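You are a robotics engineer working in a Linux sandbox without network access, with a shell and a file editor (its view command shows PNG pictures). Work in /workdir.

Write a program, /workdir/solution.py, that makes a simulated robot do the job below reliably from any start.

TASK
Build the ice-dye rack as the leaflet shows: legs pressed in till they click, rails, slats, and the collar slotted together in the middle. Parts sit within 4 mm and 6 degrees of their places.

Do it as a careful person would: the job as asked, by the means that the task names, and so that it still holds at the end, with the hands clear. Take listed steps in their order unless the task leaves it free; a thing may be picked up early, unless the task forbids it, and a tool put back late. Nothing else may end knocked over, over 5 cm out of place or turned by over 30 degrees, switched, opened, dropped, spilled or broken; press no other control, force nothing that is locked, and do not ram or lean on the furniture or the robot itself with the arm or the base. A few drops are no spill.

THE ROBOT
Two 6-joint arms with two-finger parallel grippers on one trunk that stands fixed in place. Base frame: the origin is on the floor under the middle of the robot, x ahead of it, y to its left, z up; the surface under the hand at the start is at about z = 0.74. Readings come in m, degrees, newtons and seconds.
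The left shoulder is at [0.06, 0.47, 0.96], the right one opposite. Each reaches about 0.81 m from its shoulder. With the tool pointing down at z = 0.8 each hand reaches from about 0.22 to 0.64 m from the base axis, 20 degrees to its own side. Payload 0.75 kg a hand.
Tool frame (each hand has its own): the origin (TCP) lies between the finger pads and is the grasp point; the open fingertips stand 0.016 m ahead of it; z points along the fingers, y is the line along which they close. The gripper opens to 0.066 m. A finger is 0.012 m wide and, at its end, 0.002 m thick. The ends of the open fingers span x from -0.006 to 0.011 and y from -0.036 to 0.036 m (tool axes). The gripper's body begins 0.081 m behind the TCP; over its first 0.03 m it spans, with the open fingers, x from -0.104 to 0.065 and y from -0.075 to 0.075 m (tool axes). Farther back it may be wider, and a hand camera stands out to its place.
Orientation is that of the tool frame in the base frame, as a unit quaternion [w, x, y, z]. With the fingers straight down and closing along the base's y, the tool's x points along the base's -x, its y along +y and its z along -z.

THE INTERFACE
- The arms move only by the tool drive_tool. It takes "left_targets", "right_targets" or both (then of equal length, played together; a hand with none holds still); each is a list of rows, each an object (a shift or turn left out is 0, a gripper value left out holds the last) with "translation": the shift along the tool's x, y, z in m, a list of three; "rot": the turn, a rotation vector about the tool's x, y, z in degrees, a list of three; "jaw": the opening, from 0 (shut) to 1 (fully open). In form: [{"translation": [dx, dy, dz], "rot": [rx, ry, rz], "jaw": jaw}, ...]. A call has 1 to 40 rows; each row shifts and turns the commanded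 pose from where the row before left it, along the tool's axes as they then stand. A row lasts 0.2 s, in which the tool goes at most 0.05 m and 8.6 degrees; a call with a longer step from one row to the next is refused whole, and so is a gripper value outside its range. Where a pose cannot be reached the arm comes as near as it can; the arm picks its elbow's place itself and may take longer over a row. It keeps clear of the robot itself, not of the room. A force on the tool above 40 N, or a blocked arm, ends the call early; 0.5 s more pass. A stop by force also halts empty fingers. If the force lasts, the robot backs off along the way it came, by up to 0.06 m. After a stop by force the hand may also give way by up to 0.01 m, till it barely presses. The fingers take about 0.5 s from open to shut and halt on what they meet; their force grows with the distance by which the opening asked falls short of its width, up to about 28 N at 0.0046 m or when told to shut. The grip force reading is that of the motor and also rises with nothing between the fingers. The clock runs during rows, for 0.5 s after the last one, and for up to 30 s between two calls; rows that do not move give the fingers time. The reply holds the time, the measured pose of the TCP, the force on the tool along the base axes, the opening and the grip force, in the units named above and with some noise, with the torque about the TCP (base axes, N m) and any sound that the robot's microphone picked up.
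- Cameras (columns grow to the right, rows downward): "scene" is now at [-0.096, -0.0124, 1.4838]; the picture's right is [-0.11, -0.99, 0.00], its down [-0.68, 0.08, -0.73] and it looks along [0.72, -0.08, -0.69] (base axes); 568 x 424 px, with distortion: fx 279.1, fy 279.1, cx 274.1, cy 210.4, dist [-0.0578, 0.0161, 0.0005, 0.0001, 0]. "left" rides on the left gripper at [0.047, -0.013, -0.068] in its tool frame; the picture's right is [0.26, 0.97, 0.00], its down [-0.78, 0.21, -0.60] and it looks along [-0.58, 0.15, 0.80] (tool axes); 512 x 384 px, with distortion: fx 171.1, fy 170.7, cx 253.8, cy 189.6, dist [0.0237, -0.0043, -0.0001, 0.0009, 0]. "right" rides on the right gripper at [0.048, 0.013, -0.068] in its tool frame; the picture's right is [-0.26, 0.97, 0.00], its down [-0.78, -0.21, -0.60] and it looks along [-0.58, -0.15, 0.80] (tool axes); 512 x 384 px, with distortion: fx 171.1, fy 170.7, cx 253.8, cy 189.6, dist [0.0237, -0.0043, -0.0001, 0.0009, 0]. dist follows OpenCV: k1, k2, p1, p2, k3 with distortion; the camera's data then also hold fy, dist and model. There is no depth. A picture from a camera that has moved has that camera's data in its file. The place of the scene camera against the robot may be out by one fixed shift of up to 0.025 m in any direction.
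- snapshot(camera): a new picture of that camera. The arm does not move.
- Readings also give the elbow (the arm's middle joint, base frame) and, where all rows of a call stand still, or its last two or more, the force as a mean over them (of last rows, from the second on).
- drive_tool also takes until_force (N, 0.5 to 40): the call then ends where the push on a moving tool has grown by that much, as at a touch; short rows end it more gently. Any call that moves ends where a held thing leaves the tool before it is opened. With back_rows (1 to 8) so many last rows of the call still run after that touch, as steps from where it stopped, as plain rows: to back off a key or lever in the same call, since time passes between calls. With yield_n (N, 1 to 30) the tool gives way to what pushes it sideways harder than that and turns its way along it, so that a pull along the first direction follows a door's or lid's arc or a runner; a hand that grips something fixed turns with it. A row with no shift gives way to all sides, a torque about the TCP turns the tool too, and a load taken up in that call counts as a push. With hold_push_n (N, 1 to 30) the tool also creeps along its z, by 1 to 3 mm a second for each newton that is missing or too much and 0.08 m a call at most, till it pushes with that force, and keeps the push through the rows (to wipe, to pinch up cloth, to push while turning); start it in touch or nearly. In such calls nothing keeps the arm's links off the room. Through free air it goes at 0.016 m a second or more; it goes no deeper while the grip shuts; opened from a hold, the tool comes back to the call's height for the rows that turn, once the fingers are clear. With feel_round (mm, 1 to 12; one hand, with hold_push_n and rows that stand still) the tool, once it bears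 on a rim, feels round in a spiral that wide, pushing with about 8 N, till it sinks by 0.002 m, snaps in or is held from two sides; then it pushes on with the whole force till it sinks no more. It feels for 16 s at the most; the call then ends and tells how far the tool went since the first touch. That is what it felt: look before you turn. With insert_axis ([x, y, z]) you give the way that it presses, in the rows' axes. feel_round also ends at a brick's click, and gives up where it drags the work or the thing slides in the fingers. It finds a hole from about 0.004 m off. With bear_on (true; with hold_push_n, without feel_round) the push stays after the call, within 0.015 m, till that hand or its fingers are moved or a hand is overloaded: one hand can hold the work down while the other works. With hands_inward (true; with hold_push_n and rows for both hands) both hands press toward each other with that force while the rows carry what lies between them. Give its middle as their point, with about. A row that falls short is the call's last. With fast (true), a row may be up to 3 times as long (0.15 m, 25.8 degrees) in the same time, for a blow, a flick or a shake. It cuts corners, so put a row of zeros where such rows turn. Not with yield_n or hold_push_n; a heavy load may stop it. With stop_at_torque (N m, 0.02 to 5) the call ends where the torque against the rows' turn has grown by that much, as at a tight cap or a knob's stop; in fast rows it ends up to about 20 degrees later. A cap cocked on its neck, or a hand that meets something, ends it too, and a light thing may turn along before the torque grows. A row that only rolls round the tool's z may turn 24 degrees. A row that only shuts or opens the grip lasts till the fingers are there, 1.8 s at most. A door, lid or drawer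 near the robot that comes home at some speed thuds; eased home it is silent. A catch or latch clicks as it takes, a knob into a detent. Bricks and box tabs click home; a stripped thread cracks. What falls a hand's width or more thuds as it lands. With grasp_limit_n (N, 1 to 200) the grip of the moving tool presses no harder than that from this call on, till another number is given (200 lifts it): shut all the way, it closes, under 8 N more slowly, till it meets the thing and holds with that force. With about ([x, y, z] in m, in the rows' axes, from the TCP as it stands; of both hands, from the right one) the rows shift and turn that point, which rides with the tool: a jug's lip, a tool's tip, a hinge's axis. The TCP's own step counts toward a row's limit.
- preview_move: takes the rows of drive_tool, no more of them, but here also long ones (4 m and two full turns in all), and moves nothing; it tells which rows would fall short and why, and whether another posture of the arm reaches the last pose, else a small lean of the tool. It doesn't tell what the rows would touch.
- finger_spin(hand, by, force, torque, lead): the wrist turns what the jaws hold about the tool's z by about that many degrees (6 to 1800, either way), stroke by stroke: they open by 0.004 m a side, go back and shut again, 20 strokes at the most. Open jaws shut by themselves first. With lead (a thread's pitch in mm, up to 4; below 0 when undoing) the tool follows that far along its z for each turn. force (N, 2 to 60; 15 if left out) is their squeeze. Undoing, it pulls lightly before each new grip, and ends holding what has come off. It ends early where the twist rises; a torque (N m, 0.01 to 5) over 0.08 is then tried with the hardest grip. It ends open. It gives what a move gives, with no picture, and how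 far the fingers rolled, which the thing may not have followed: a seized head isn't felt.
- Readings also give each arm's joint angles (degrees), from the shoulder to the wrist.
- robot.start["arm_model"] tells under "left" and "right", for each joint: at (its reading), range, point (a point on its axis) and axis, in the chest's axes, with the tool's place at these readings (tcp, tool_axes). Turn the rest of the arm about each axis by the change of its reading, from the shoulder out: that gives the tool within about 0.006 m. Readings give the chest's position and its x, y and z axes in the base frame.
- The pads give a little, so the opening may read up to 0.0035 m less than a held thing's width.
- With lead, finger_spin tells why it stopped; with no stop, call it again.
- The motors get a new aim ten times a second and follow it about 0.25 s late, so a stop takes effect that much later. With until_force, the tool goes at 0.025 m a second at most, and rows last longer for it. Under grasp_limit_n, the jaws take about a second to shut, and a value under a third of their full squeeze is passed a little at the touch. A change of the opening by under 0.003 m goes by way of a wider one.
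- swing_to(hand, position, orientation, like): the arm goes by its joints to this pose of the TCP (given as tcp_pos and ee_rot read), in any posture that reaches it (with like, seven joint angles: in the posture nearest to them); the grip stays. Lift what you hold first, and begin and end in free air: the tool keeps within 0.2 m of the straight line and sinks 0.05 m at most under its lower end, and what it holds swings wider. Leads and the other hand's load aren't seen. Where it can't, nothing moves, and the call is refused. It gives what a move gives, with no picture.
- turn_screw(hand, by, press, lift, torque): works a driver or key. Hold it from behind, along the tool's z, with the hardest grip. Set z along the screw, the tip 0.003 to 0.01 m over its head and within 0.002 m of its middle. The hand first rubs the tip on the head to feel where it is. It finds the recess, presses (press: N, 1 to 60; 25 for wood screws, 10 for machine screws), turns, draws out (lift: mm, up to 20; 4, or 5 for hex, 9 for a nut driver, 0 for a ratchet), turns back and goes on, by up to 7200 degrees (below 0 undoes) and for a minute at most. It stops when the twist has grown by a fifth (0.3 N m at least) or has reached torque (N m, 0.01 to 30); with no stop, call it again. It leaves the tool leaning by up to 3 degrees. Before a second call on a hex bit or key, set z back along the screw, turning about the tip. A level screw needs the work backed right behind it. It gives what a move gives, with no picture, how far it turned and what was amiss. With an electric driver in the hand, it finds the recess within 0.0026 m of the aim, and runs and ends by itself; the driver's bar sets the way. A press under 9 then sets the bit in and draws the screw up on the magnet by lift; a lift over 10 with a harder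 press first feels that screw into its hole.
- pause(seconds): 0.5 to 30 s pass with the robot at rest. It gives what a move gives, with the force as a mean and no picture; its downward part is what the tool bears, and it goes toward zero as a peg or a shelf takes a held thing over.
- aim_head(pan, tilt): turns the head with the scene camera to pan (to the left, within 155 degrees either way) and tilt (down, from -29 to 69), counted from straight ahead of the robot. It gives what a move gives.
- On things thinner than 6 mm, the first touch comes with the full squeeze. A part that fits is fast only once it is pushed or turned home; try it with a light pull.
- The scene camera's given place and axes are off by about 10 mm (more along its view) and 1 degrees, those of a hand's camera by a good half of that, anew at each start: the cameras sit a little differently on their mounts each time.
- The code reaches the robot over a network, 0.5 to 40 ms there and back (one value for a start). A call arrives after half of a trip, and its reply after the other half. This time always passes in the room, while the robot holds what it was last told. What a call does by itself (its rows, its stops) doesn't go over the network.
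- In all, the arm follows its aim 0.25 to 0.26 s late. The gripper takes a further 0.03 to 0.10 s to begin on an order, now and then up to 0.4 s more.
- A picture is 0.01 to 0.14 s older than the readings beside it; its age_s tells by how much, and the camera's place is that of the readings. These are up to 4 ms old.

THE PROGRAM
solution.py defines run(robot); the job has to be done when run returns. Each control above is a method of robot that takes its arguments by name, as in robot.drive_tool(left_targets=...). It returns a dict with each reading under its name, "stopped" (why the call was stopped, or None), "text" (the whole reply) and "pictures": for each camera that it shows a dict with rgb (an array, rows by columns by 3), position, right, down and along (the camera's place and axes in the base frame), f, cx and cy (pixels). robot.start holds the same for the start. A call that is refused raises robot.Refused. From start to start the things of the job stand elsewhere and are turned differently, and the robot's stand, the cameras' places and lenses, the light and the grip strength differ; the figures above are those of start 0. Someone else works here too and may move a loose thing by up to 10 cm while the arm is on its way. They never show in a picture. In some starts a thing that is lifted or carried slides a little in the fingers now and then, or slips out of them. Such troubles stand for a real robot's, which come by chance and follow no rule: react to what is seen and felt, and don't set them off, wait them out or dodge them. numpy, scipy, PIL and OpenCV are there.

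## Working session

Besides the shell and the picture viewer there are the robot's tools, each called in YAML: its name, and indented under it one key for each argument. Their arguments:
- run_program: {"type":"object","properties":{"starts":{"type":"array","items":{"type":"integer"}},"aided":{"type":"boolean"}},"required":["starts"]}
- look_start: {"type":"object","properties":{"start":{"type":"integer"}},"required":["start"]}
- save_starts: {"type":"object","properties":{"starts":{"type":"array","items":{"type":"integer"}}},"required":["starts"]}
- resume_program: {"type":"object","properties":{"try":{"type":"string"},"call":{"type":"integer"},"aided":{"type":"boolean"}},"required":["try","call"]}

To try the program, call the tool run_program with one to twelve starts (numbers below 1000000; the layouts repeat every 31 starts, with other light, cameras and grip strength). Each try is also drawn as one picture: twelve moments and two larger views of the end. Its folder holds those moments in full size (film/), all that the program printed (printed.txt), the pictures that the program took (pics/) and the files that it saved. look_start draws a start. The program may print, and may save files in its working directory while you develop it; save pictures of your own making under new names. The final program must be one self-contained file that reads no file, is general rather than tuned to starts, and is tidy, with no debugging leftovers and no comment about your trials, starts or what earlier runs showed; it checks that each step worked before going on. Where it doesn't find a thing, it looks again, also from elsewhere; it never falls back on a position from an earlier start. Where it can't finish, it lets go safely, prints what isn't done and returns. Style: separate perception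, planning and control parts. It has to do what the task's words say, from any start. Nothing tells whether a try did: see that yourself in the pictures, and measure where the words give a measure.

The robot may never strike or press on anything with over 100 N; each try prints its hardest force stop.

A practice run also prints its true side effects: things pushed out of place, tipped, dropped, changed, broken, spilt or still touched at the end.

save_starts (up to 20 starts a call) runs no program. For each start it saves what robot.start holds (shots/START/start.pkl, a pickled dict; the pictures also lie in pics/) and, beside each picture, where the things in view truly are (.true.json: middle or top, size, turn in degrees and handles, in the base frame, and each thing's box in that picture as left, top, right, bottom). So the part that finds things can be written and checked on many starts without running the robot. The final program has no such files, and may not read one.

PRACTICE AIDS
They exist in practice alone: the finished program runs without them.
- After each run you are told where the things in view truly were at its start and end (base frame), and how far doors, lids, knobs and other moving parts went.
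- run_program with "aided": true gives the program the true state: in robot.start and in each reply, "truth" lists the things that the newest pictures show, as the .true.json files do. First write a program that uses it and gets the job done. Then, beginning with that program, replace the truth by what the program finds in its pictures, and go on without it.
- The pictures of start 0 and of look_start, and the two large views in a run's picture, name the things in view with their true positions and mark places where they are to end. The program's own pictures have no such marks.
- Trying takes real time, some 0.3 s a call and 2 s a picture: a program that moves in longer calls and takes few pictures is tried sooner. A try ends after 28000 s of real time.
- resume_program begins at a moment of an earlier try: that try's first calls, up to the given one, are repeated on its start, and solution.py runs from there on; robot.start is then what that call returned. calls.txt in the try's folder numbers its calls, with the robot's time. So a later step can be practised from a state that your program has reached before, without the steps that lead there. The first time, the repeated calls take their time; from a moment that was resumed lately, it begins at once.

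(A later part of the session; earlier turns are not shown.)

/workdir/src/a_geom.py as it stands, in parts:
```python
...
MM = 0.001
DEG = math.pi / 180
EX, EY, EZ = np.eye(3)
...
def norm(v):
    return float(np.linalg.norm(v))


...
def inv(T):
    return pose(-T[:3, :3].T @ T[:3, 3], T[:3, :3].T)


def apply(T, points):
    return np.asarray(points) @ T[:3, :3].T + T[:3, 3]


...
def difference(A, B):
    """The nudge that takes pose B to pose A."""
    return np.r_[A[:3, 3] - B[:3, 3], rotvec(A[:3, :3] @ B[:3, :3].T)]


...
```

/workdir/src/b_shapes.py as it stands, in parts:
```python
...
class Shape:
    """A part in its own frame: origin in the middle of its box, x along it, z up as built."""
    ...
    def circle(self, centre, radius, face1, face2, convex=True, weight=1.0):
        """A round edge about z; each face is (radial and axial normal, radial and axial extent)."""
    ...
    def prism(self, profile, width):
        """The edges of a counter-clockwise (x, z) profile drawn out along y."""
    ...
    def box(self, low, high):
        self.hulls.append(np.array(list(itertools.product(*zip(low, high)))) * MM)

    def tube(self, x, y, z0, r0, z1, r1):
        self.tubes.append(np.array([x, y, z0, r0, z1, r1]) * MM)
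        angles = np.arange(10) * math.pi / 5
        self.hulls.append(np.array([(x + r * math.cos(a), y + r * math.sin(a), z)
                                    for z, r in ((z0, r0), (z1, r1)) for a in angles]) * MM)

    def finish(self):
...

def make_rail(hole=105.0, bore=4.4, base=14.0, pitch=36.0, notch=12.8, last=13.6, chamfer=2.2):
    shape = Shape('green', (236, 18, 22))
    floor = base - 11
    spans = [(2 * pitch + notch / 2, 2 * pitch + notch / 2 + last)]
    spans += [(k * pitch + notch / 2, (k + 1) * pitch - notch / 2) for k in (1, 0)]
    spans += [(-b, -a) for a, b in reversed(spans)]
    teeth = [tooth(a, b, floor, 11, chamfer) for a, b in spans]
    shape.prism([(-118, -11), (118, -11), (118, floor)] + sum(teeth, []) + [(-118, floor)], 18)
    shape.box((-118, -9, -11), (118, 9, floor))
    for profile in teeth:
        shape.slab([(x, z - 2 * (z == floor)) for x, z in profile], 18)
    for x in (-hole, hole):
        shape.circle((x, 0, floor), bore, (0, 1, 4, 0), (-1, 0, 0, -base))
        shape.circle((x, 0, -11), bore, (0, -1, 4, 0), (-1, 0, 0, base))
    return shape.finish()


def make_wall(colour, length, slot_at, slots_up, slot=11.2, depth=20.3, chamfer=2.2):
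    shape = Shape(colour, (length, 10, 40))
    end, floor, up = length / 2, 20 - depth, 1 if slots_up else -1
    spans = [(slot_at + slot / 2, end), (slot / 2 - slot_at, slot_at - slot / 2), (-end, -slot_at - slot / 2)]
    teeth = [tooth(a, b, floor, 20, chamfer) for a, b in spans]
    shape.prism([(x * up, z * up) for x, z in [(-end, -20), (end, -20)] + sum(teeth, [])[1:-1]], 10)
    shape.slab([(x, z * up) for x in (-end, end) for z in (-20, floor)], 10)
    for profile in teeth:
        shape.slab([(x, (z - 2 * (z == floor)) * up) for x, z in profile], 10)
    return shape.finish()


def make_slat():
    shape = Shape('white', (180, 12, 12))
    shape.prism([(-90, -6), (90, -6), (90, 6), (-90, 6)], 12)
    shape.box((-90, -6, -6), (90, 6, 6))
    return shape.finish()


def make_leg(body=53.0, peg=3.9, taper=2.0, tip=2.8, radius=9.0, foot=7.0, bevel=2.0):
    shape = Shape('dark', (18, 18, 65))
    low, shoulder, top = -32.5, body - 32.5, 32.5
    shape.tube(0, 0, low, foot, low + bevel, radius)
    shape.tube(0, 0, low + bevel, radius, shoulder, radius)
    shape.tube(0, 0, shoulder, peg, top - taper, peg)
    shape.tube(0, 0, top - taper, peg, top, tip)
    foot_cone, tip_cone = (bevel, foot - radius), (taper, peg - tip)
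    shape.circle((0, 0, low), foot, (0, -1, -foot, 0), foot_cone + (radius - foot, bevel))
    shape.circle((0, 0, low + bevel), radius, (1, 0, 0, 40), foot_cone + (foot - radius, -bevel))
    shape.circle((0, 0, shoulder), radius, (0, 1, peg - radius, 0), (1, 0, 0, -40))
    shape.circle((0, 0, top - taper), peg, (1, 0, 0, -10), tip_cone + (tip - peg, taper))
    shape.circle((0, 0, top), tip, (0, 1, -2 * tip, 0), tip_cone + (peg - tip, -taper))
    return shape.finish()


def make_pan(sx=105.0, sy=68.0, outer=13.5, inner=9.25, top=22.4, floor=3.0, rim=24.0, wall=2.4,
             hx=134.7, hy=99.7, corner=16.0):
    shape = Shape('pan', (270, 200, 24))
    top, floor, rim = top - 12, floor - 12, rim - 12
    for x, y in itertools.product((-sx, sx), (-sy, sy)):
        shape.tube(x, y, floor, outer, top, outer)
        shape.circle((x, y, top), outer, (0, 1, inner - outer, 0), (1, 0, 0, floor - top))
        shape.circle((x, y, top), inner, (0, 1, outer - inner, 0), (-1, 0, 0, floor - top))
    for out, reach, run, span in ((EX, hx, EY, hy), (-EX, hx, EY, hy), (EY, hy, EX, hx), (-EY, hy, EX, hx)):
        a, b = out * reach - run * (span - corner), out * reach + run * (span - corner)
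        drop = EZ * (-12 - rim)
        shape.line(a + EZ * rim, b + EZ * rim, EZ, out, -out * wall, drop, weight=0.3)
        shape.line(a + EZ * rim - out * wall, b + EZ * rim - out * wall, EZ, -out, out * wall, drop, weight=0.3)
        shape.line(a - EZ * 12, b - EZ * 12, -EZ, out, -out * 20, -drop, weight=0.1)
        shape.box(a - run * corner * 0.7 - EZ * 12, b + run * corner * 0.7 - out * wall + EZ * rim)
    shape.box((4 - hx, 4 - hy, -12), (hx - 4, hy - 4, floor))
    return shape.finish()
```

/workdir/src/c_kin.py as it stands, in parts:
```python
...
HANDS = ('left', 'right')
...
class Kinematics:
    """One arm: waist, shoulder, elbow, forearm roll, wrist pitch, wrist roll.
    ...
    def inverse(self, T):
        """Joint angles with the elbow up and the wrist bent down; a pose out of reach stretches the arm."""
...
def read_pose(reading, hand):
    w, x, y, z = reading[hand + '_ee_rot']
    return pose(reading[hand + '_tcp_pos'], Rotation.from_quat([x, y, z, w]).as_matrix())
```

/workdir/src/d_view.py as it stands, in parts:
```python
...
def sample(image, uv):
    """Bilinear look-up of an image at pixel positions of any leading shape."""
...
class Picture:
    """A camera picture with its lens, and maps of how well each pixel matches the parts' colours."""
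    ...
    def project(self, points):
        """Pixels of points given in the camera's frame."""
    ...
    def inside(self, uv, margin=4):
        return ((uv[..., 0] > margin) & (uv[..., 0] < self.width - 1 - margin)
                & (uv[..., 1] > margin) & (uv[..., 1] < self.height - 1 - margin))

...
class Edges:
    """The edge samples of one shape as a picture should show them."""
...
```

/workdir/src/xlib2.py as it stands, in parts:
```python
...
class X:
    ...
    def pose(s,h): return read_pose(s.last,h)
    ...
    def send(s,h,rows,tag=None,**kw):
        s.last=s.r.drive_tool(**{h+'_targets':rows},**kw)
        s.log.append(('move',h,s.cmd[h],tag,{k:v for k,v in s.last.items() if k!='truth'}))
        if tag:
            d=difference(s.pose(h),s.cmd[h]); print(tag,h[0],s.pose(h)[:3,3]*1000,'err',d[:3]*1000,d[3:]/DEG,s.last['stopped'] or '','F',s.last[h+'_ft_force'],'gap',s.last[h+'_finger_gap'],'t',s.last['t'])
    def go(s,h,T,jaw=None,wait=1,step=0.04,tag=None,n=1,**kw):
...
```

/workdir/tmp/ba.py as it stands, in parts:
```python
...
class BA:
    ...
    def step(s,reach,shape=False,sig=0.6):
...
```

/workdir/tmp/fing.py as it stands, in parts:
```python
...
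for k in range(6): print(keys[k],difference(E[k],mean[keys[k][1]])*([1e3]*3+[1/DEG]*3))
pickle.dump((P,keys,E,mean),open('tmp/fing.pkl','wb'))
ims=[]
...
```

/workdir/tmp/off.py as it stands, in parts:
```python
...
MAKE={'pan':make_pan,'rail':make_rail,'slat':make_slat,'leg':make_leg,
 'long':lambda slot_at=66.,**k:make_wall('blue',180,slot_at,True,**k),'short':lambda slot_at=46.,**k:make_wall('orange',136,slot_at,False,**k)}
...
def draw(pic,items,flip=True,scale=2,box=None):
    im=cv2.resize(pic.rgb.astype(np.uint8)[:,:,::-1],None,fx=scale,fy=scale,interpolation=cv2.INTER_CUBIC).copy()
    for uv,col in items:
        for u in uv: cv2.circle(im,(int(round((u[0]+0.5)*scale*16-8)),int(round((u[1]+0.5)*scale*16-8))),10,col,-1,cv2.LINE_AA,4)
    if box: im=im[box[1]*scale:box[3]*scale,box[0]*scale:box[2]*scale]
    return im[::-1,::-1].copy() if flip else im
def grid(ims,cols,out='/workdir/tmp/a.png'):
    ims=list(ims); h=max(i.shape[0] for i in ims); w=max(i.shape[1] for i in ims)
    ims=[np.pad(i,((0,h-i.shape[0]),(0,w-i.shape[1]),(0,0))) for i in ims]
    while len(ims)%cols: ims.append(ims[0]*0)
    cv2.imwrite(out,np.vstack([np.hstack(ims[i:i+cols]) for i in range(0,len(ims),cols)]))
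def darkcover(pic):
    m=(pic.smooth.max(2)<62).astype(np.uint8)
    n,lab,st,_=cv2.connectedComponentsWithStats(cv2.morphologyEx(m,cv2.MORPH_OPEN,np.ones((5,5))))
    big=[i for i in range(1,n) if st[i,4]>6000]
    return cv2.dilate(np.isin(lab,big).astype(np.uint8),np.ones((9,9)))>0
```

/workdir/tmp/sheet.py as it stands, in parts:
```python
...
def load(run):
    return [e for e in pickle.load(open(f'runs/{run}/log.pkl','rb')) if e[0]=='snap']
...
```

View /workdir/tmp/a.png

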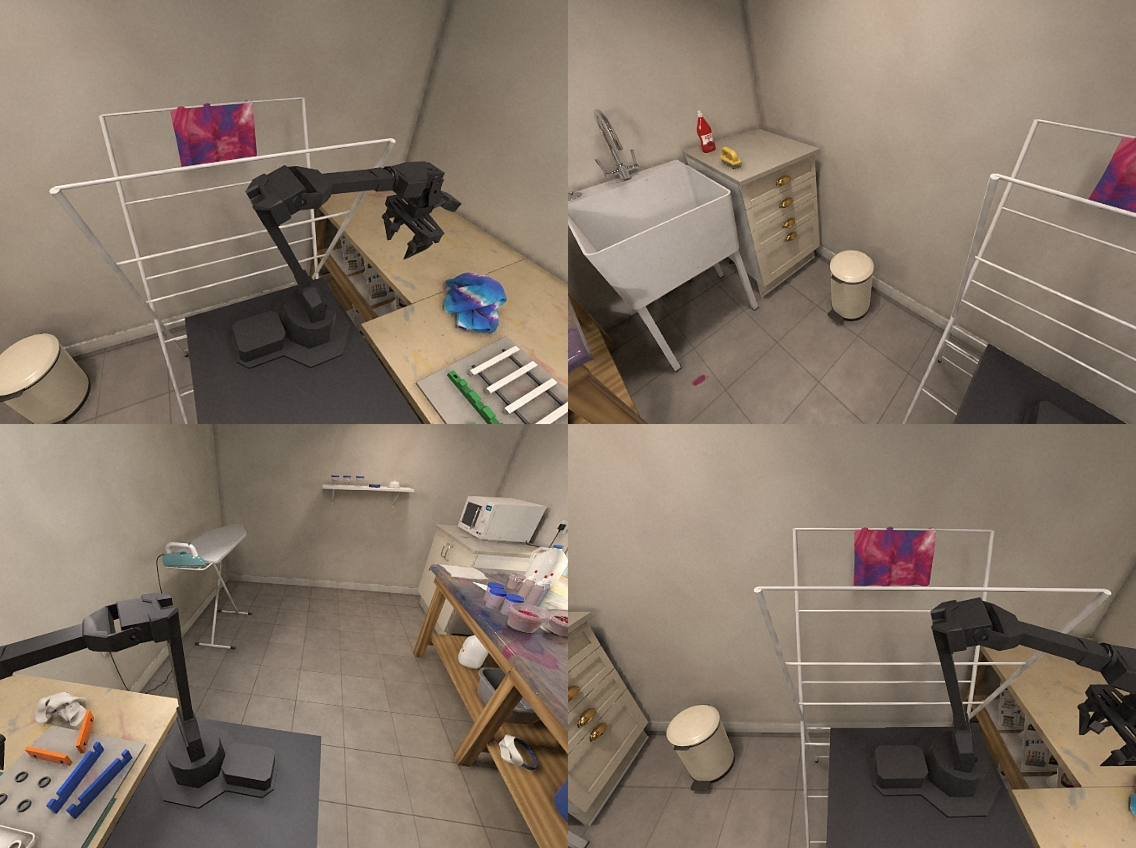

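```bash
cd /workdir && cat > tmp/t4.py <<'EOF'
exec(open('/workdir/tmp/off.py').read())
L=pickle.load(open('runs/006_start3/log.pkl','rb')); st=L[0][1]
print(st['arm_model']['left']['range'],st['arm_model']['right']['range'])
print({k:(v if k!='rgb' else 0) for k,v in st['pictures']['left'].items()})
def given(p): return pose(p['position'],Rotation.from_matrix(np.array([p['right'],p['down'],p['along']]).T).as_matrix())
for h in HANDS:
    E0=inv(read_pose(st,h))@given(st['pictures'][h]); K=Kinematics(st,h)
    for e in [e for e in L if e[0]=='snap' and e[1]==h][:14]:
        T=read_pose(e[4],h); d=difference(given(e[3]),T@E0)
        print(h,e[2],d[:3]*1000,d[3:]/DEG,K.inverse(T)/DEG-np.abs(e[4][h+'_joint angles'])[[0,1,3,4,5,6]]*np.sign(K.inverse(T)))
EOF
timeout 100 python3 tmp/t4.py; cat tmp/em.py | head -20
```

```text
[[-175.0, 175.0], [-104.0, 70.0], [0.0, 0.0], [2.0, 178.0], [-175.0, 175.0], [-105.0, 126.0], [-175.0, 175.0]] [[-175.0, 175.0], [-104.0, 70.0], [0.0, 0.0], [2.0, 178.0], [-175.0, 175.0], [-105.0, 126.0], [-175.0, 175.0]]
{'position': array([0.24, 0.05, 1.13]), 'right': array([-0.25,  0.97,  0.01]), 'down': array([0.78, 0.2 , 0.59]), 'along': array([ 0.57,  0.16, -0.81]), 'f': 171.1, 'cx': 253.8, 'cy': 189.6, 'fy': 170.7, 'dist': array([ 0.02, -0.  , -0.  ,  0.  ,  0.  ]), 'model': 'radial', 'age_s': 0.098, 'rgb': 0}
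left jaw [-0.22  0.23  0.02] [-0.11  0.06  0.02] [ 0.    0.05 -0.02 -0.02  0.01 -0.  ]
left jaw [-0.02  0.23  0.12] [-0.06  0.14 -0.02] [-0.03 -0.06  0.03  0.08 -0.14 -0.03]
left jaw [0.23 0.37 0.27] [-0.1   0.16 -0.02] [-0.05  0.01 -0.03  0.11 -0.09 -0.07]
left jaw [0.08 0.37 0.24] [-0.12  0.08 -0.04] [-0.03  0.04 -0.05  0.06 -0.   -0.17]
left jaw [0.03 0.44 0.35] [-0.1   0.13  0.02] [-0.04 -0.06  0.01  0.04 -0.08 -0.11]
left view [-0.31  1.74 -0.29] [ 0.15  0.13 -0.08] [-0.   -0.02  0.06 -0.13 -0.03  0.03]
left view [-0.12  2.07 -0.12] [ 0.09  0.   -0.05] [-0.05 -0.03  0.02 -0.06 -0.01 -0.03]
left view [ 0.1   2.14 -0.19] [ 0.15  0.03 -0.01] [-0.01 -0.02  0.08 -0.06 -0.05  0.01]
left view [-0.21  0.2   0.41] [-0.12  0.09  0.03] [ 0.03  0.05 -0.06  0.03  0.07 -0.01]
left view [-0.22  1.53  0.27] [0.13 0.11 0.02] [ 0.02 -0.06  0.11 -0.04 -0.09 -0.06]
left hyst [-0.6   1.57  0.15] [0.08 0.03 0.04] [ 0.01  0.02 -0.02 -0.02  0.12  0.09]
left hyst [-0.49  1.68  0.18] [0.06 0.17 0.07] [-0.03 -0.02  0.03  0.09 -0.1   0.02]
left hyst [-0.29  1.99  0.26] [ 0.02  0.13 -0.02] [ 0.02  0.06 -0.03  0.04  0.05 -0.11]
left hyst [-0.39  1.89  0.26] [0.03 0.1  0.01] [-0.06  0.06 -0.04  0.02 -0.03 -0.09]
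right jaw [ 0.13 -0.17 -0.04] [-0.02 -0.05  0.  ] [-0.    0.02 -0.01  0.05 -0.07  0.1 ]
right jaw [-0.08 -0.14 -0.01] [-0.06 -0.08 -0.09] [-0.    0.03  0.01  0.04 -0.01 -0.1 ]
right jaw [-0.08  0.06 -0.21] [-0.09 -0.02 -0.08] [-0.03 -0.05 -0.02  0.04 -0.09 -0.12]
right jaw [ 0.22 -0.28  0.01] [-0.02  0.04 -0.05] [ 0.06 -0.03  0.07 -0.05 -0.14  0.  ]
right jaw [ 0.08 -0.43 -0.04] [ 0.07 -0.02 -0.05] [ 0.08  0.02 -0.03 -0.08  0.06  0.05]
right view [-0.44 -0.57  0.09] [-0.04 -0.05  0.01] [-0.04  0.01 -0.05  0.12  0.02  0.01]
right view [-0.11 -0.24  0.01] [-0.    0.03  0.01] [-0.03  0.02  0.05  0.14 -0.07 -0.09]
right view [-0.08 -0.03  0.16] [-0.06  0.04 -0.02] [ 0.01 -0.02  0.08 -0.03 -0.13 -0.01]
right view [-0.38 -0.75 -0.19] [0.05 0.03 0.04] [-0.01 -0.04 -0.01  0.    0.04  0.07]
right view [-0.47 -0.74  0.27] [-0.06  0.01  0.06] [-0.   -0.02  0.05  0.14 -0.1   0.03]
right hyst [-0.46 -0.59 -0.08] [-0.08  0.02 -0.06] [-0.01 -0.02  0.08  0.18 -0.13 -0.17]
right hyst [-0.46 -0.59 -0.08] [-0.07  0.01 -0.06] [-0.01  0.01  0.03  0.18 -0.12 -0.17]
right hyst [-0.87 -0.58 -0.03] [ 0.09  0.01 -0.07] [ 0.    0.   -0.01 -0.04 -0.05 -0.05]
right hyst [-0.97 -0.58 -0.03] [ 0.1  -0.07 -0.06] [-0.01  0.05 -0.15  0.06  0.04 -0.07]
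exec(open('/workdir/tmp/off.py').read())
def grav(K,q):
    T,ax,pt=K.chain(q); w=pt[3]
    ms=[(0.8,(pt[1]+pt[2])/2,1),(0.7,(pt[2]+w)/2,2),(0.9,w+0.09*T[:3,2]-0.01*T[:3,0],5)]
    return np.array([sum(ax[j]@np.cross(c-pt[j],[0,0,-9.8*m]) for m,c,l in ms if l>=j) for j in range(6)])
for run in ('006_start3','006_start4','006_start9'):
    L=pickle.load(open(f'runs/{run}/log.pkl','rb')); st=L[0][1]
    S=[e for e in L if e[0]=='snap']; cam,objs,P,stat,sd=pickle.load(open(f'tmp/ba_{run}.pkl','rb'))
    for h in HANDS:
        K=Kinematics(st,h); D=[]
        for e,c,s_,sdv in zip(S,cam,stat,sd):
            if e[1]!=h or s_[1]>0.3: continue
            p=e[3]; G=pose(p['position'],Rotation.from_matrix(np.array([p['right'],p['down'],p['along']]).T).as_matrix())
            T=read_pose(e[4],h); q=K.inverse(T); qc=K.inverse(pose(*e[6][h]))
            D.append((q,qc,G,c,inv(T)@G,e[2]))
        E0=np.array([difference(d[4],D[0][4]) for d in D]); print(run,h,len(D),'E sd',E0.std(0)[:3]*1e3,E0.std(0)[3:]/DEG)
        y=np.array([difference(d[3],d[2]) for d in D])
        def design(d,use):
            q,qc,G=d[:3]; T,ax,pt=K.chain(q); J=np.vstack([cross(ax,G[:3,3]-pt).T,ax.T]); R=T[:3,:3]
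            cols=[J,np.block([[R,0*R],[0*R,R]])]
```

```bash
cd /workdir && ls runs/008_start19/film; python3 - <<'EOF'
import cv2,glob,numpy as np
im=cv2.imread('/workdir/runs/008_start19/film.png'); print(im.shape)
EOF
```

```text
00_0s.png
01_16s.png
02_27s.png
03_42s.png
04_58s.png
05_69s.png
06_84s.png
07_99s.png
08_120s.png
09_143s.png
10_161s.png
11_181s.png
(1000, 1280, 3)
```

View /workdir/runs/008_start19/film.png

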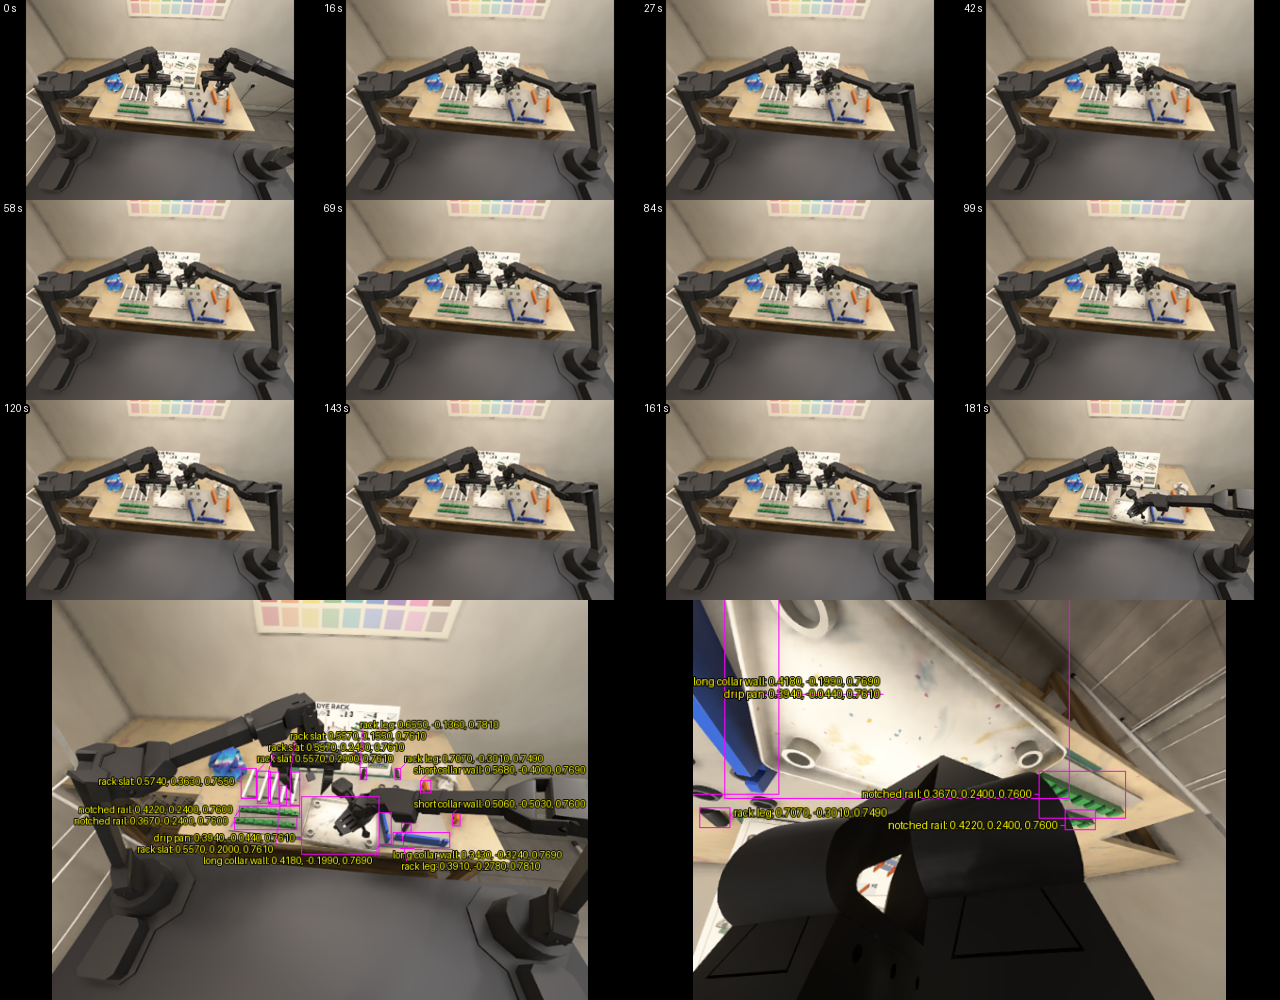

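```bash
cd /workdir && cat > tmp/t5.py <<'EOF'
exec(open('/workdir/tmp/off.py').read())
P,keys,E,mean=pickle.load(open('tmp/fing.pkl','rb'))
L=pickle.load(open('runs/006_start3/log.pkl','rb'))
S=[e for e in L if e[0]=='snap' and e[2]=='jaw']
ims=[]
for e in S[:4]+S[6:8]:
    h=e[1]; pic=Picture(e[3]); gap=e[4][h+'_finger_gap']; C=inv(E[keys.index(('006_start3',h))]); print(h,gap)
    im=(255*(pic.rgb/255)**0.5).astype(np.uint8)[:,:,::-1].copy()
    for s in(1,-1):
        def line(a,b,col):
            pts=np.array([np.array(a)+(np.array(b)-a)*t for t in np.linspace(0,1,12)])*MM*(1,s,1)+(0,s*gap/2,0)
            cv2.polylines(im,[np.round(pic.project(apply(C,pts))*16).astype(np.int32)],False,col,1,cv2.LINE_AA,4)
        A=[(-0.4,0,16),(9.8,0,16),(9.5,2.1,16),(0,2,16)]; B=[(-17.2,4.55,-30),(18.06,4.9,-30),(18.6,22,-30),(-17,22,-30)]
        for i in range(4): line(A[i],B[i],(0,0,255)); line(B[i],B[(i+1)%4],(0,255,255))
    ims.append(im)
grid(ims,3)
EOF
timeout 100 python3 tmp/t5.py
```

```text
left 0.0659
left 0.046
left 0.03
left 0.0172
right 0.046
right 0.03
```

View /workdir/tmp/a.png

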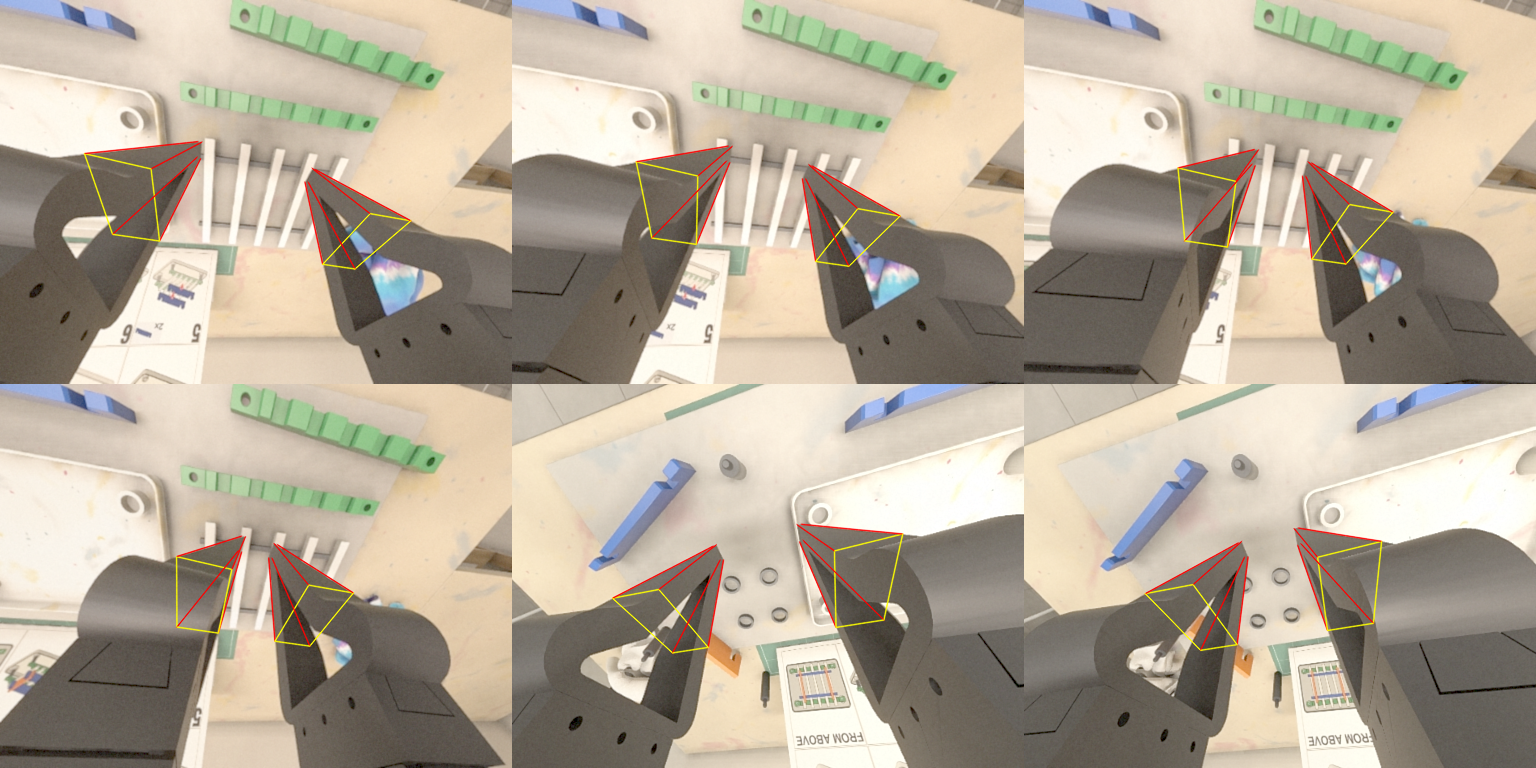

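```bash
cd /workdir && cat > tmp/t6.py <<'EOF'
exec(open('/workdir/tmp/off.py').read())
from scipy.optimize import minimize
P,keys,E,mean=pickle.load(open('tmp/fing.pkl','rb'))
D=[]
for run in('006_start3','006_start4'):
  for e in pickle.load(open(f'runs/{run}/log.pkl','rb')):
    if e[0]=='snap' and e[2]=='jaw' and e[4][e[1]+'_finger_gap']>0.003:
        pic=Picture(e[3]); m=darkcover(pic); m=cv2.erode(m.astype(np.uint8),np.ones((9,9)))
        m2=(pic.smooth.max(2)<85).astype(np.uint8); m=m2&cv2.dilate(m,np.ones((31,31)))
        pic.maps=None
        D.append((pic,m>0,e[4][e[1]+'_finger_gap'],inv(E[keys.index((run,e[1]))])))
def hulls(p):
    cx,cz,r,y0,y1,bx0,bx1,bz,by0,by1,cx1,cy1,fz=p
    tip=[(-0.4,0,16),(9.8,0,16),(9.5,2.1,16),(0,2,16),(-17.2,4.55,-30),(18.06,4.9,-30),(18.6,22,-30),(-17,22,-30)]
    cyl=[(cx+r*math.cos(a),y,cz+r*math.sin(a)) for a in np.arange(12)*math.pi/6 for y in(y0,y1)]
    base=tip[4:]+[(bx0,by0,fz),(bx0,by1,fz),(bx0,by0,-75),(bx0,by1,-75),(bx1,by0,bz),(bx1,by1,bz),(cx1,by0,-62),(cx1,cy1,-62)]
    return [np.array(h)*MM for h in(tip,cyl,base)]
def mask(d,H):
    m=np.zeros((384,512),np.uint8)
    for s in(1,-1):
        for h in H:
            X=apply(d[3],h*(1,s,1)+(0,s*d[2]/2,0)); X[:,2]=X[:,2].clip(0.004,None)
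            uv=(X[:,:2]/X[:,2:]*d[0].focal*(1+0.018*np.minimum((X[:,:2]**2).sum(1,keepdims=True)/X[:,2:]**2,2.5))+d[0].centre)
            cv2.fillConvexPoly(m,cv2.convexHull(np.round(uv*4).astype(np.int32)),1,8,2)
    return m>0
def f(p):
    H=hulls(p); c=0
    for d in D: m=mask(d,H); c+=3*(d[1]&~m).sum()+0.4*(m&~d[1]).sum()
    return c/len(D)
p=np.array([13,-42,13,7,30,-24,20,-52,7,30,22,30,-48.])
o=minimize(f,p,method='Nelder-Mead',options=dict(maxfev=1500,initial_simplex=np.vstack([p,p+3*np.eye(13)]))); print(o.fun,o.x)
H=hulls(o.x); ims=[]
for d in D[:4]+D[6:8]:
    im=(255*(d[0].rgb/255)**0.5).astype(np.uint8)[:,:,::-1].copy()
    cv2.drawContours(im,cv2.findContours(mask(d,H).astype(np.uint8),cv2.RETR_LIST,cv2.CHAIN_APPROX_NONE)[0],-1,(0,0,255),1); ims.append(im)
grid(ims,3)
EOF
timeout 300 python3 tmp/t6.py
```

```text
7450.259999999999 [ 22.95 -51.55   7.84   7.81  23.63 -22.72   3.56 -50.22   6.27  50.95  13.23  47.76 -51.51]
```

View /workdir/tmp/a.png

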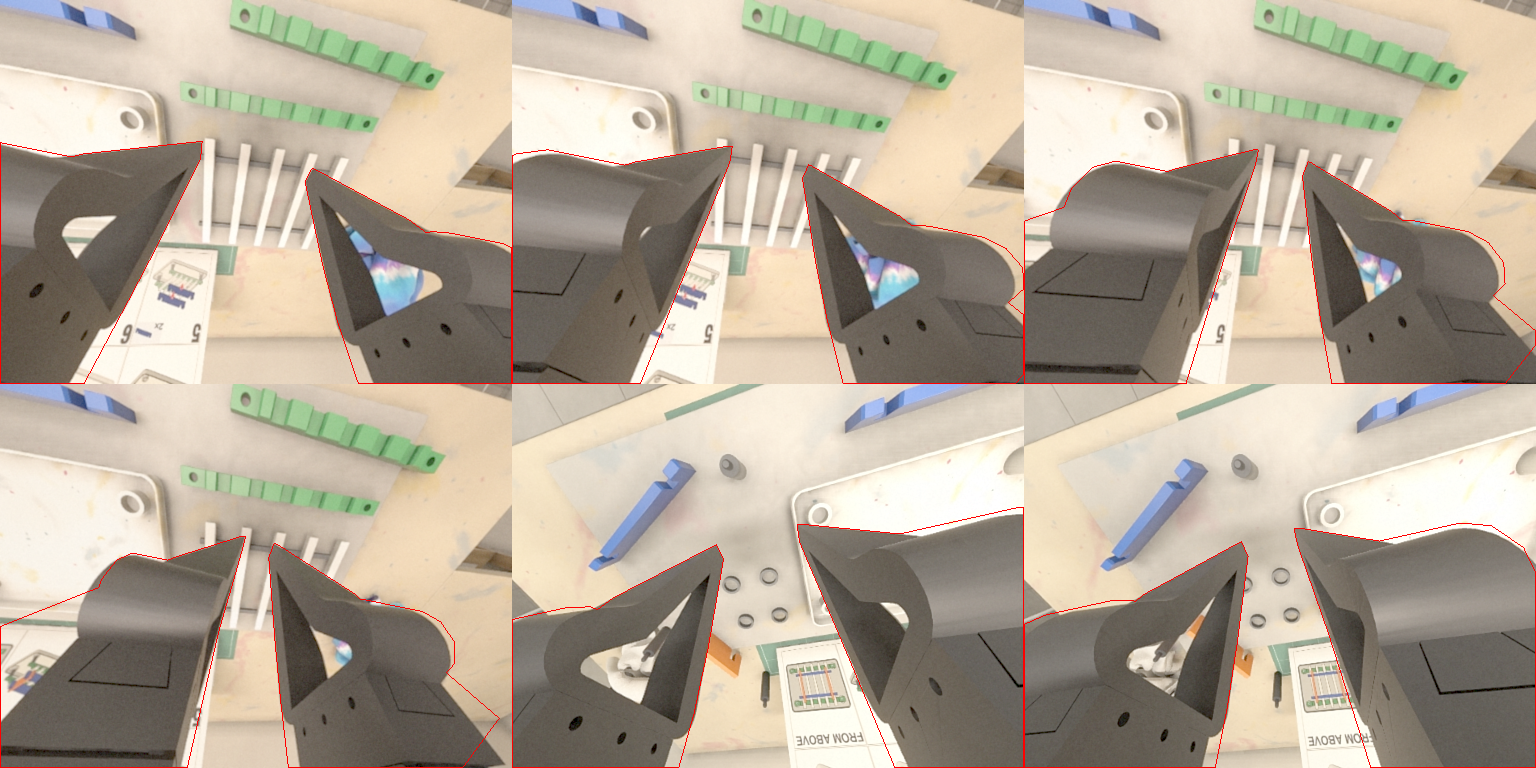

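```bash
cd /workdir && cat > tmp/t7.py <<'EOF'
exec(open('/workdir/tmp/off.py').read())
ims=[]
for run in('006_start3','006_start4','006_start9'):
    L=pickle.load(open(f'runs/{run}/log.pkl','rb')); S=[e for e in L if e[0]=='snap']; cam,objs,P,stat,sd=pickle.load(open(f'tmp/ba_{run}.pkl','rb'))
    xs=np.arange(0.85,0.15,-0.002); ys=np.arange(0.65,-0.7,-0.002); G=np.stack(np.broadcast_arrays(xs[:,None],ys[None],0.749),-1)
    best=np.zeros(G.shape[:2]); out=np.zeros(G.shape)
    for e,c,s_ in zip(S,cam,stat):
        if s_[1]>0.3: continue
        pic=Picture(e[3]); X=apply(inv(c),G); uv=pic.project(X); ok=pic.inside(uv)&(X[...,2]>0.05)&(sample(darkcover(pic).astype(np.float32),uv)<0.1)
        v=G-c[:3,3]; w=ok*(-v[...,2]/np.linalg.norm(v,axis=2))**3/np.linalg.norm(v,axis=2)**0.3
        m=w>best; out[m]=sample(pic.rgb,uv)[m]; best[m]=w[m]
    im=out.astype(np.uint8)[:,:,::-1].copy()
    for x in np.arange(0.2,0.85,0.1): r=int(round((0.85-x)/0.002)); im[r,::6]=(0,0,255); cv2.putText(im,'%.1f'%x,(0,r),0,0.35,(0,0,255))
    for y in np.arange(-0.6,0.65,0.1): r=int(round((0.65-y)/0.002)); im[::6,r]=(0,0,255); cv2.putText(im,'%.1f'%y,(r,10),0,0.35,(0,0,255))
    ims.append(im)
grid(ims,2)
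EOF
timeout 300 python3 tmp/t7.py
```

```text
(no output)
```

View /workdir/tmp/a.png

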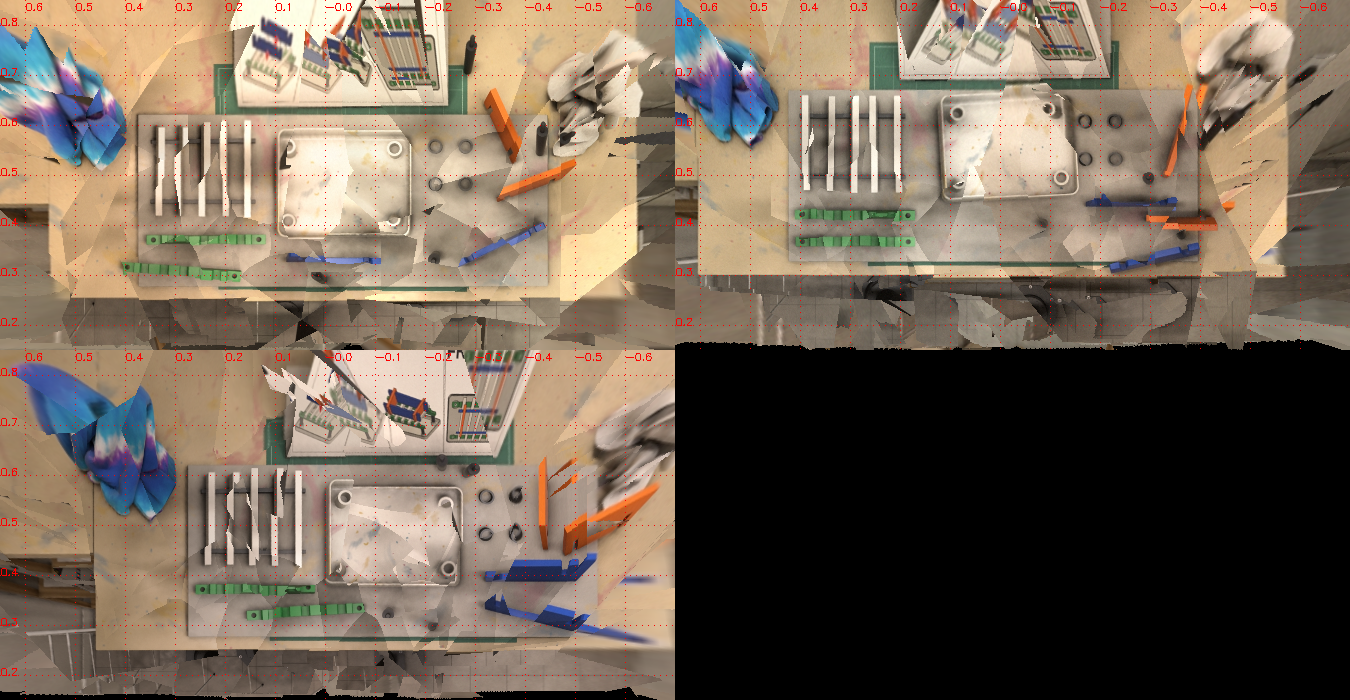

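```bash
cd /workdir && python3 - <<'EOF'
import re
s=open('src/b_shapes.py').read()
s=s.replace("def make_rail(hole=105.0, bore=4.4, base=14.0, pitch=36.0, notch=12.8, last=13.6, chamfer=2.2):","def make_rail(hole=105.0, bore=4.7, base=14.0, pitch=36.0, notch=12.8, last=13.7, chamfer=2.1):")
s=s.replace("slot=11.2, depth=20.3, chamfer=2.2","slot=11.3, depth=20.3, chamfer=2.1")
s=s.replace("body=53.0, peg=3.9, taper=2.0, tip=2.8, radius=9.0, foot=7.0, bevel=2.0","body=52.7, peg=3.9, taper=1.8, tip=3.0, radius=9.0, foot=7.0, bevel=2.1")
s=s.replace("outer=13.5, inner=9.25","outer=13.4, inner=9.3").replace("hy=99.7","hy=99.8")
s=s.replace('''def make_slat():
    shape = Shape('white', (180, 12, 12))
    shape.prism([(-90, -6), (90, -6), (90, 6), (-90, 6)], 12)
    shape.box((-90, -6, -6), (90, 6, 6))
''','''def make_slat(end=90.0, side=6.0):
    shape = Shape('white', (180, 12, 12))
    shape.prism([(-end, -side), (end, -side), (end, side), (-end, side)], 2 * side)
    shape.box((-end, -side, -side), (end, side, side))
''')
s+='''

def make_board(hx=170.0, hy=410.0, ring_x0=30.0, ring_x1=105.0, ring_y0=-185.0, ring_y1=-245.0, outer=14.0, inner=11.5,
               ring=6.0, rod_x0=2.0, rod_x1=117.0, rod_y0=170.0, rod_y1=385.0):
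    """The fixed work board with its leg rings and slat rests; x points toward the leaflet, z = 0 is its top."""
    shape = Shape('board', (2 * hx, 2 * hy, 18))
    for out, reach, run, span in ((EX, hx, EY, hy), (-EX, hx, EY, hy), (EY, hy, EX, hx), (-EY, hy, EX, hx)):
        shape.line(out * reach - run * span, out * reach + run * span, EZ, out, -out * 50, -EZ * 9, weight=0.2)
    shape.box((-hx, -hy, -9), (hx, hy, 0))
    for x, y in itertools.product((ring_x0, ring_x1), (ring_y0, ring_y1)):
        shape.tube(x, y, 0, outer, ring, outer)
        shape.circle((x, y, ring), outer, (0, 1, inner - outer, 0), (1, 0, 0, -ring))
        shape.circle((x, y, ring), inner, (0, 1, outer - inner, 0), (-1, 0, 0, -ring))
    for x in (rod_x0, rod_x1):
        shape.box((x - 4, rod_y0, 0), (x + 4, rod_y1, 6))
    return shape.finish()
'''
open('src/b_shapes.py','w').write(s)
EOF
cat > tmp/t8.py <<'EOF'
exec(open('/workdir/tmp/off.py').read())
B=make_board(); ims=[]
run='006_start3'
L=pickle.load(open(f'runs/{run}/log.pkl','rb')); S=[e for e in L if e[0]=='snap']; cam,objs,P,stat,sd=pickle.load(open(f'tmp/ba_{run}.pkl','rb'))
T=pose((0.45,-0.02,0.749))
best=[]
for i,(e,c) in enumerate(zip(S,cam)):
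    pic=Picture(e[3]); 
    for j,pt in enumerate([(0.0675,-0.215,0),(0.06,0.28,0),(0.25,0,0.1)]):
        X=apply(inv(c)@T,pt); uv=pic.project(X)
        if X[2]>0.03 and pic.inside(uv,50) and not darkcover(pic)[int(uv[1]),int(uv[0])]: best.append((j,norm(X),i))
ids=[]
for j in range(3): ids+=[b[2] for b in sorted(best) if b[0]==j][:2]
print(ids)
for i in ids:
    pic=Picture(S[i][3]); C=inv(cam[i])@T
    ed=Edges(pic,B,C)
    pts=[]
    for h in B.hulls[-2:]:
        for a,b in itertools.combinations(h,2):
            if (np.abs(a-b)>1e-6).sum()==1: pts+=list(np.linspace(a,b,30))
    for y in(-0.21,0.21): pts+=list(np.linspace((0.19,y,-0.009),(0.19+0.297*math.sin(25*DEG),y,-0.009+0.297*math.cos(25*DEG)),40))
    pts+=list(np.linspace((0.19,-0.21,-0.009),(0.19,0.21,-0.009),40))
    X=apply(C,np.array(pts)); X=X[X[:,2]>0.03]
    ims.append(draw(pic,[(ed.uv[::2],(0,0,255)),(pic.project(X),(0,255,255))],scale=1))
d=pickle.load(open('shots/3/start.pkl','rb')); pic=Picture(d['pictures']['scene']); C=inv(pic.given)@T
ims.append(draw(pic,[(Edges(pic,B,C).uv[::2],(0,0,255)),(pic.project(apply(C,np.array(pts))),(0,255,255))],flip=False,scale=2,box=(130,60,386,252)))
grid(ims,3)
EOF
timeout 300 python3 tmp/t8.py
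```

```text
[57, 44, 28, 8, 34, 45]
```

View /workdir/tmp/a.png

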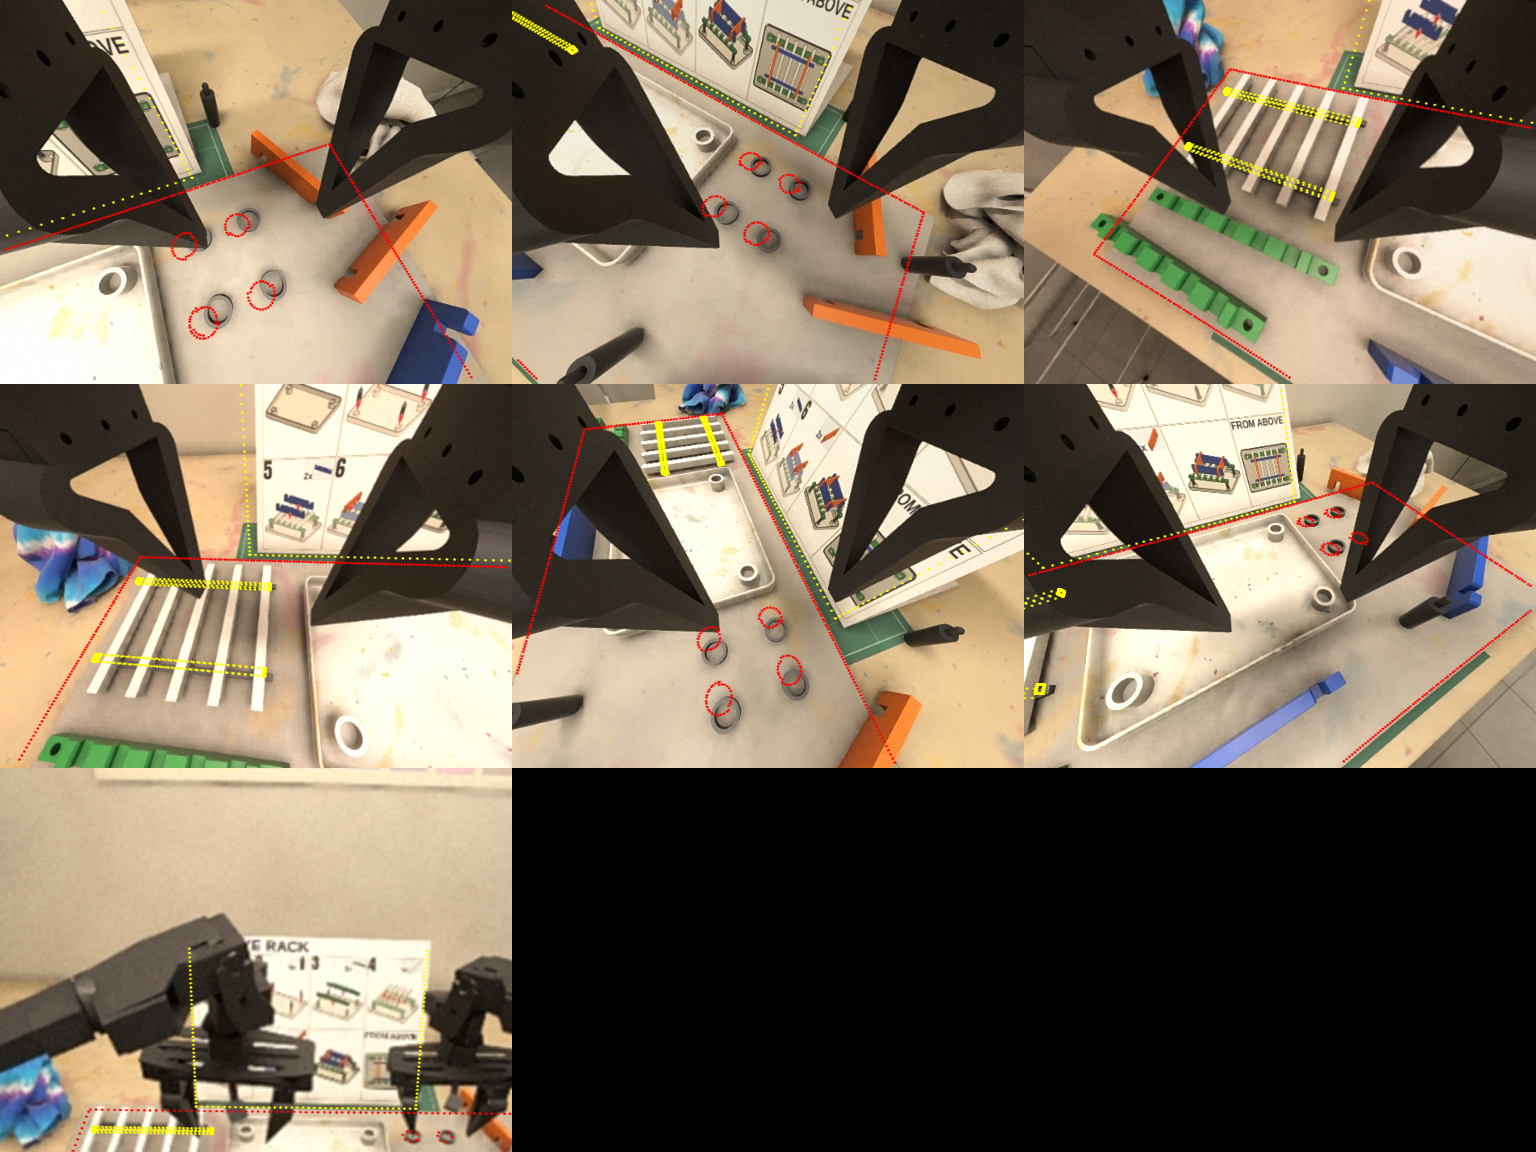

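```bash
cd /workdir && cat > tmp/t9.py <<'EOF'
exec(open('/workdir/tmp/ba.py').read().split("if __name__")[0])
MAKE['board']=make_board
for run,c in (('006_start3',(0.45,-0.035)),('006_start9',(0.45,-0.135))):
    b=BA(run); cam,objs,P,stat,sd=pickle.load(open(f'tmp/ba_{run}.pkl','rb'))
    keep=[i for i in range(len(cam)) if stat[i][1]<0.3 and b.S[i][2]!='jaw'][::2]
    b.S=[b.S[i] for i in keep]; b.pics=[b.pics[i] for i in keep]; b.cov=[b.cov[i] for i in keep]; b.cam=[cam[i] for i in keep]
    b.objs=objs+[['board',pose((c[0],c[1],0.749)),0]]; b.obj0.append(b.objs[-1][1].copy())
    for reach,sig in[(8,4),(6,3),(4,2),(3,1),(2,.7),(2,.7)]: b.step(reach,True,sig)
    print({k:round(float(v),2) for k,v in b.bias.items()}, b.objs[-1][1][:3,3]*1000)
    for k in MAKE: print(k,' '.join(f'{n}={b.P[k][n]:.2f}' for n in b.P[k]))
    del b
EOF
timeout 500 python3 tmp/t9.py
```

```text
{'pan': 0.1, 'rail': -0.03, 'slat': -0.18, 'leg': -0.01, 'long': -0.08, 'short': -0.09, 'board': -0.12} [449.69 -35.01 748.73]
pan sx=105.03 sy=68.10 outer=13.38 inner=9.28 top=22.45 floor=3.00 rim=23.99 wall=2.48 hx=134.69 hy=99.93 corner=15.75
rail hole=104.97 bore=4.64 base=14.10 pitch=36.00 notch=12.74 last=13.85 chamfer=2.18
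slat end=89.97 side=5.81
leg body=52.65 peg=3.84 taper=1.09 tip=2.15 radius=8.94 foot=7.10 bevel=2.06
long slot_at=65.98 slot=11.23 depth=20.27 chamfer=2.13
short slot_at=46.01 slot=11.50 depth=20.67 chamfer=2.17
board hx=171.85 hy=409.16 ring_x0=31.60 ring_x1=106.98 ring_y0=-185.30 ring_y1=-245.39 outer=11.17 inner=13.13 ring=0.14 rod_x0=2.00 rod_x1=117.00 rod_y0=170.00 rod_y1=385.00
{'pan': 0.07, 'rail': -0.02, 'slat': -0.1, 'leg': -0.02, 'long': -0.09, 'short': -0.11, 'board': -0.13} [ 449.62 -134.95  748.76]
pan sx=105.08 sy=68.12 outer=13.33 inner=9.24 top=22.31 floor=3.00 rim=24.03 wall=2.35 hx=134.75 hy=99.73 corner=16.04
rail hole=105.10 bore=4.69 base=14.15 pitch=36.03 notch=12.63 last=13.92 chamfer=2.28
slat end=89.91 side=5.79
leg body=52.59 peg=3.88 taper=1.70 tip=2.92 radius=8.94 foot=6.60 bevel=2.13
long slot_at=66.03 slot=11.36 depth=20.42 chamfer=2.14
short slot_at=46.10 slot=11.43 depth=20.47 chamfer=1.75
board hx=171.97 hy=409.16 ring_x0=29.82 ring_x1=104.93 ring_y0=-185.60 ring_y1=-245.16 outer=12.95 inner=11.83 ring=0.54 rod_x0=2.00 rod_x1=117.00 rod_y0=170.00 rod_y1=385.00
```

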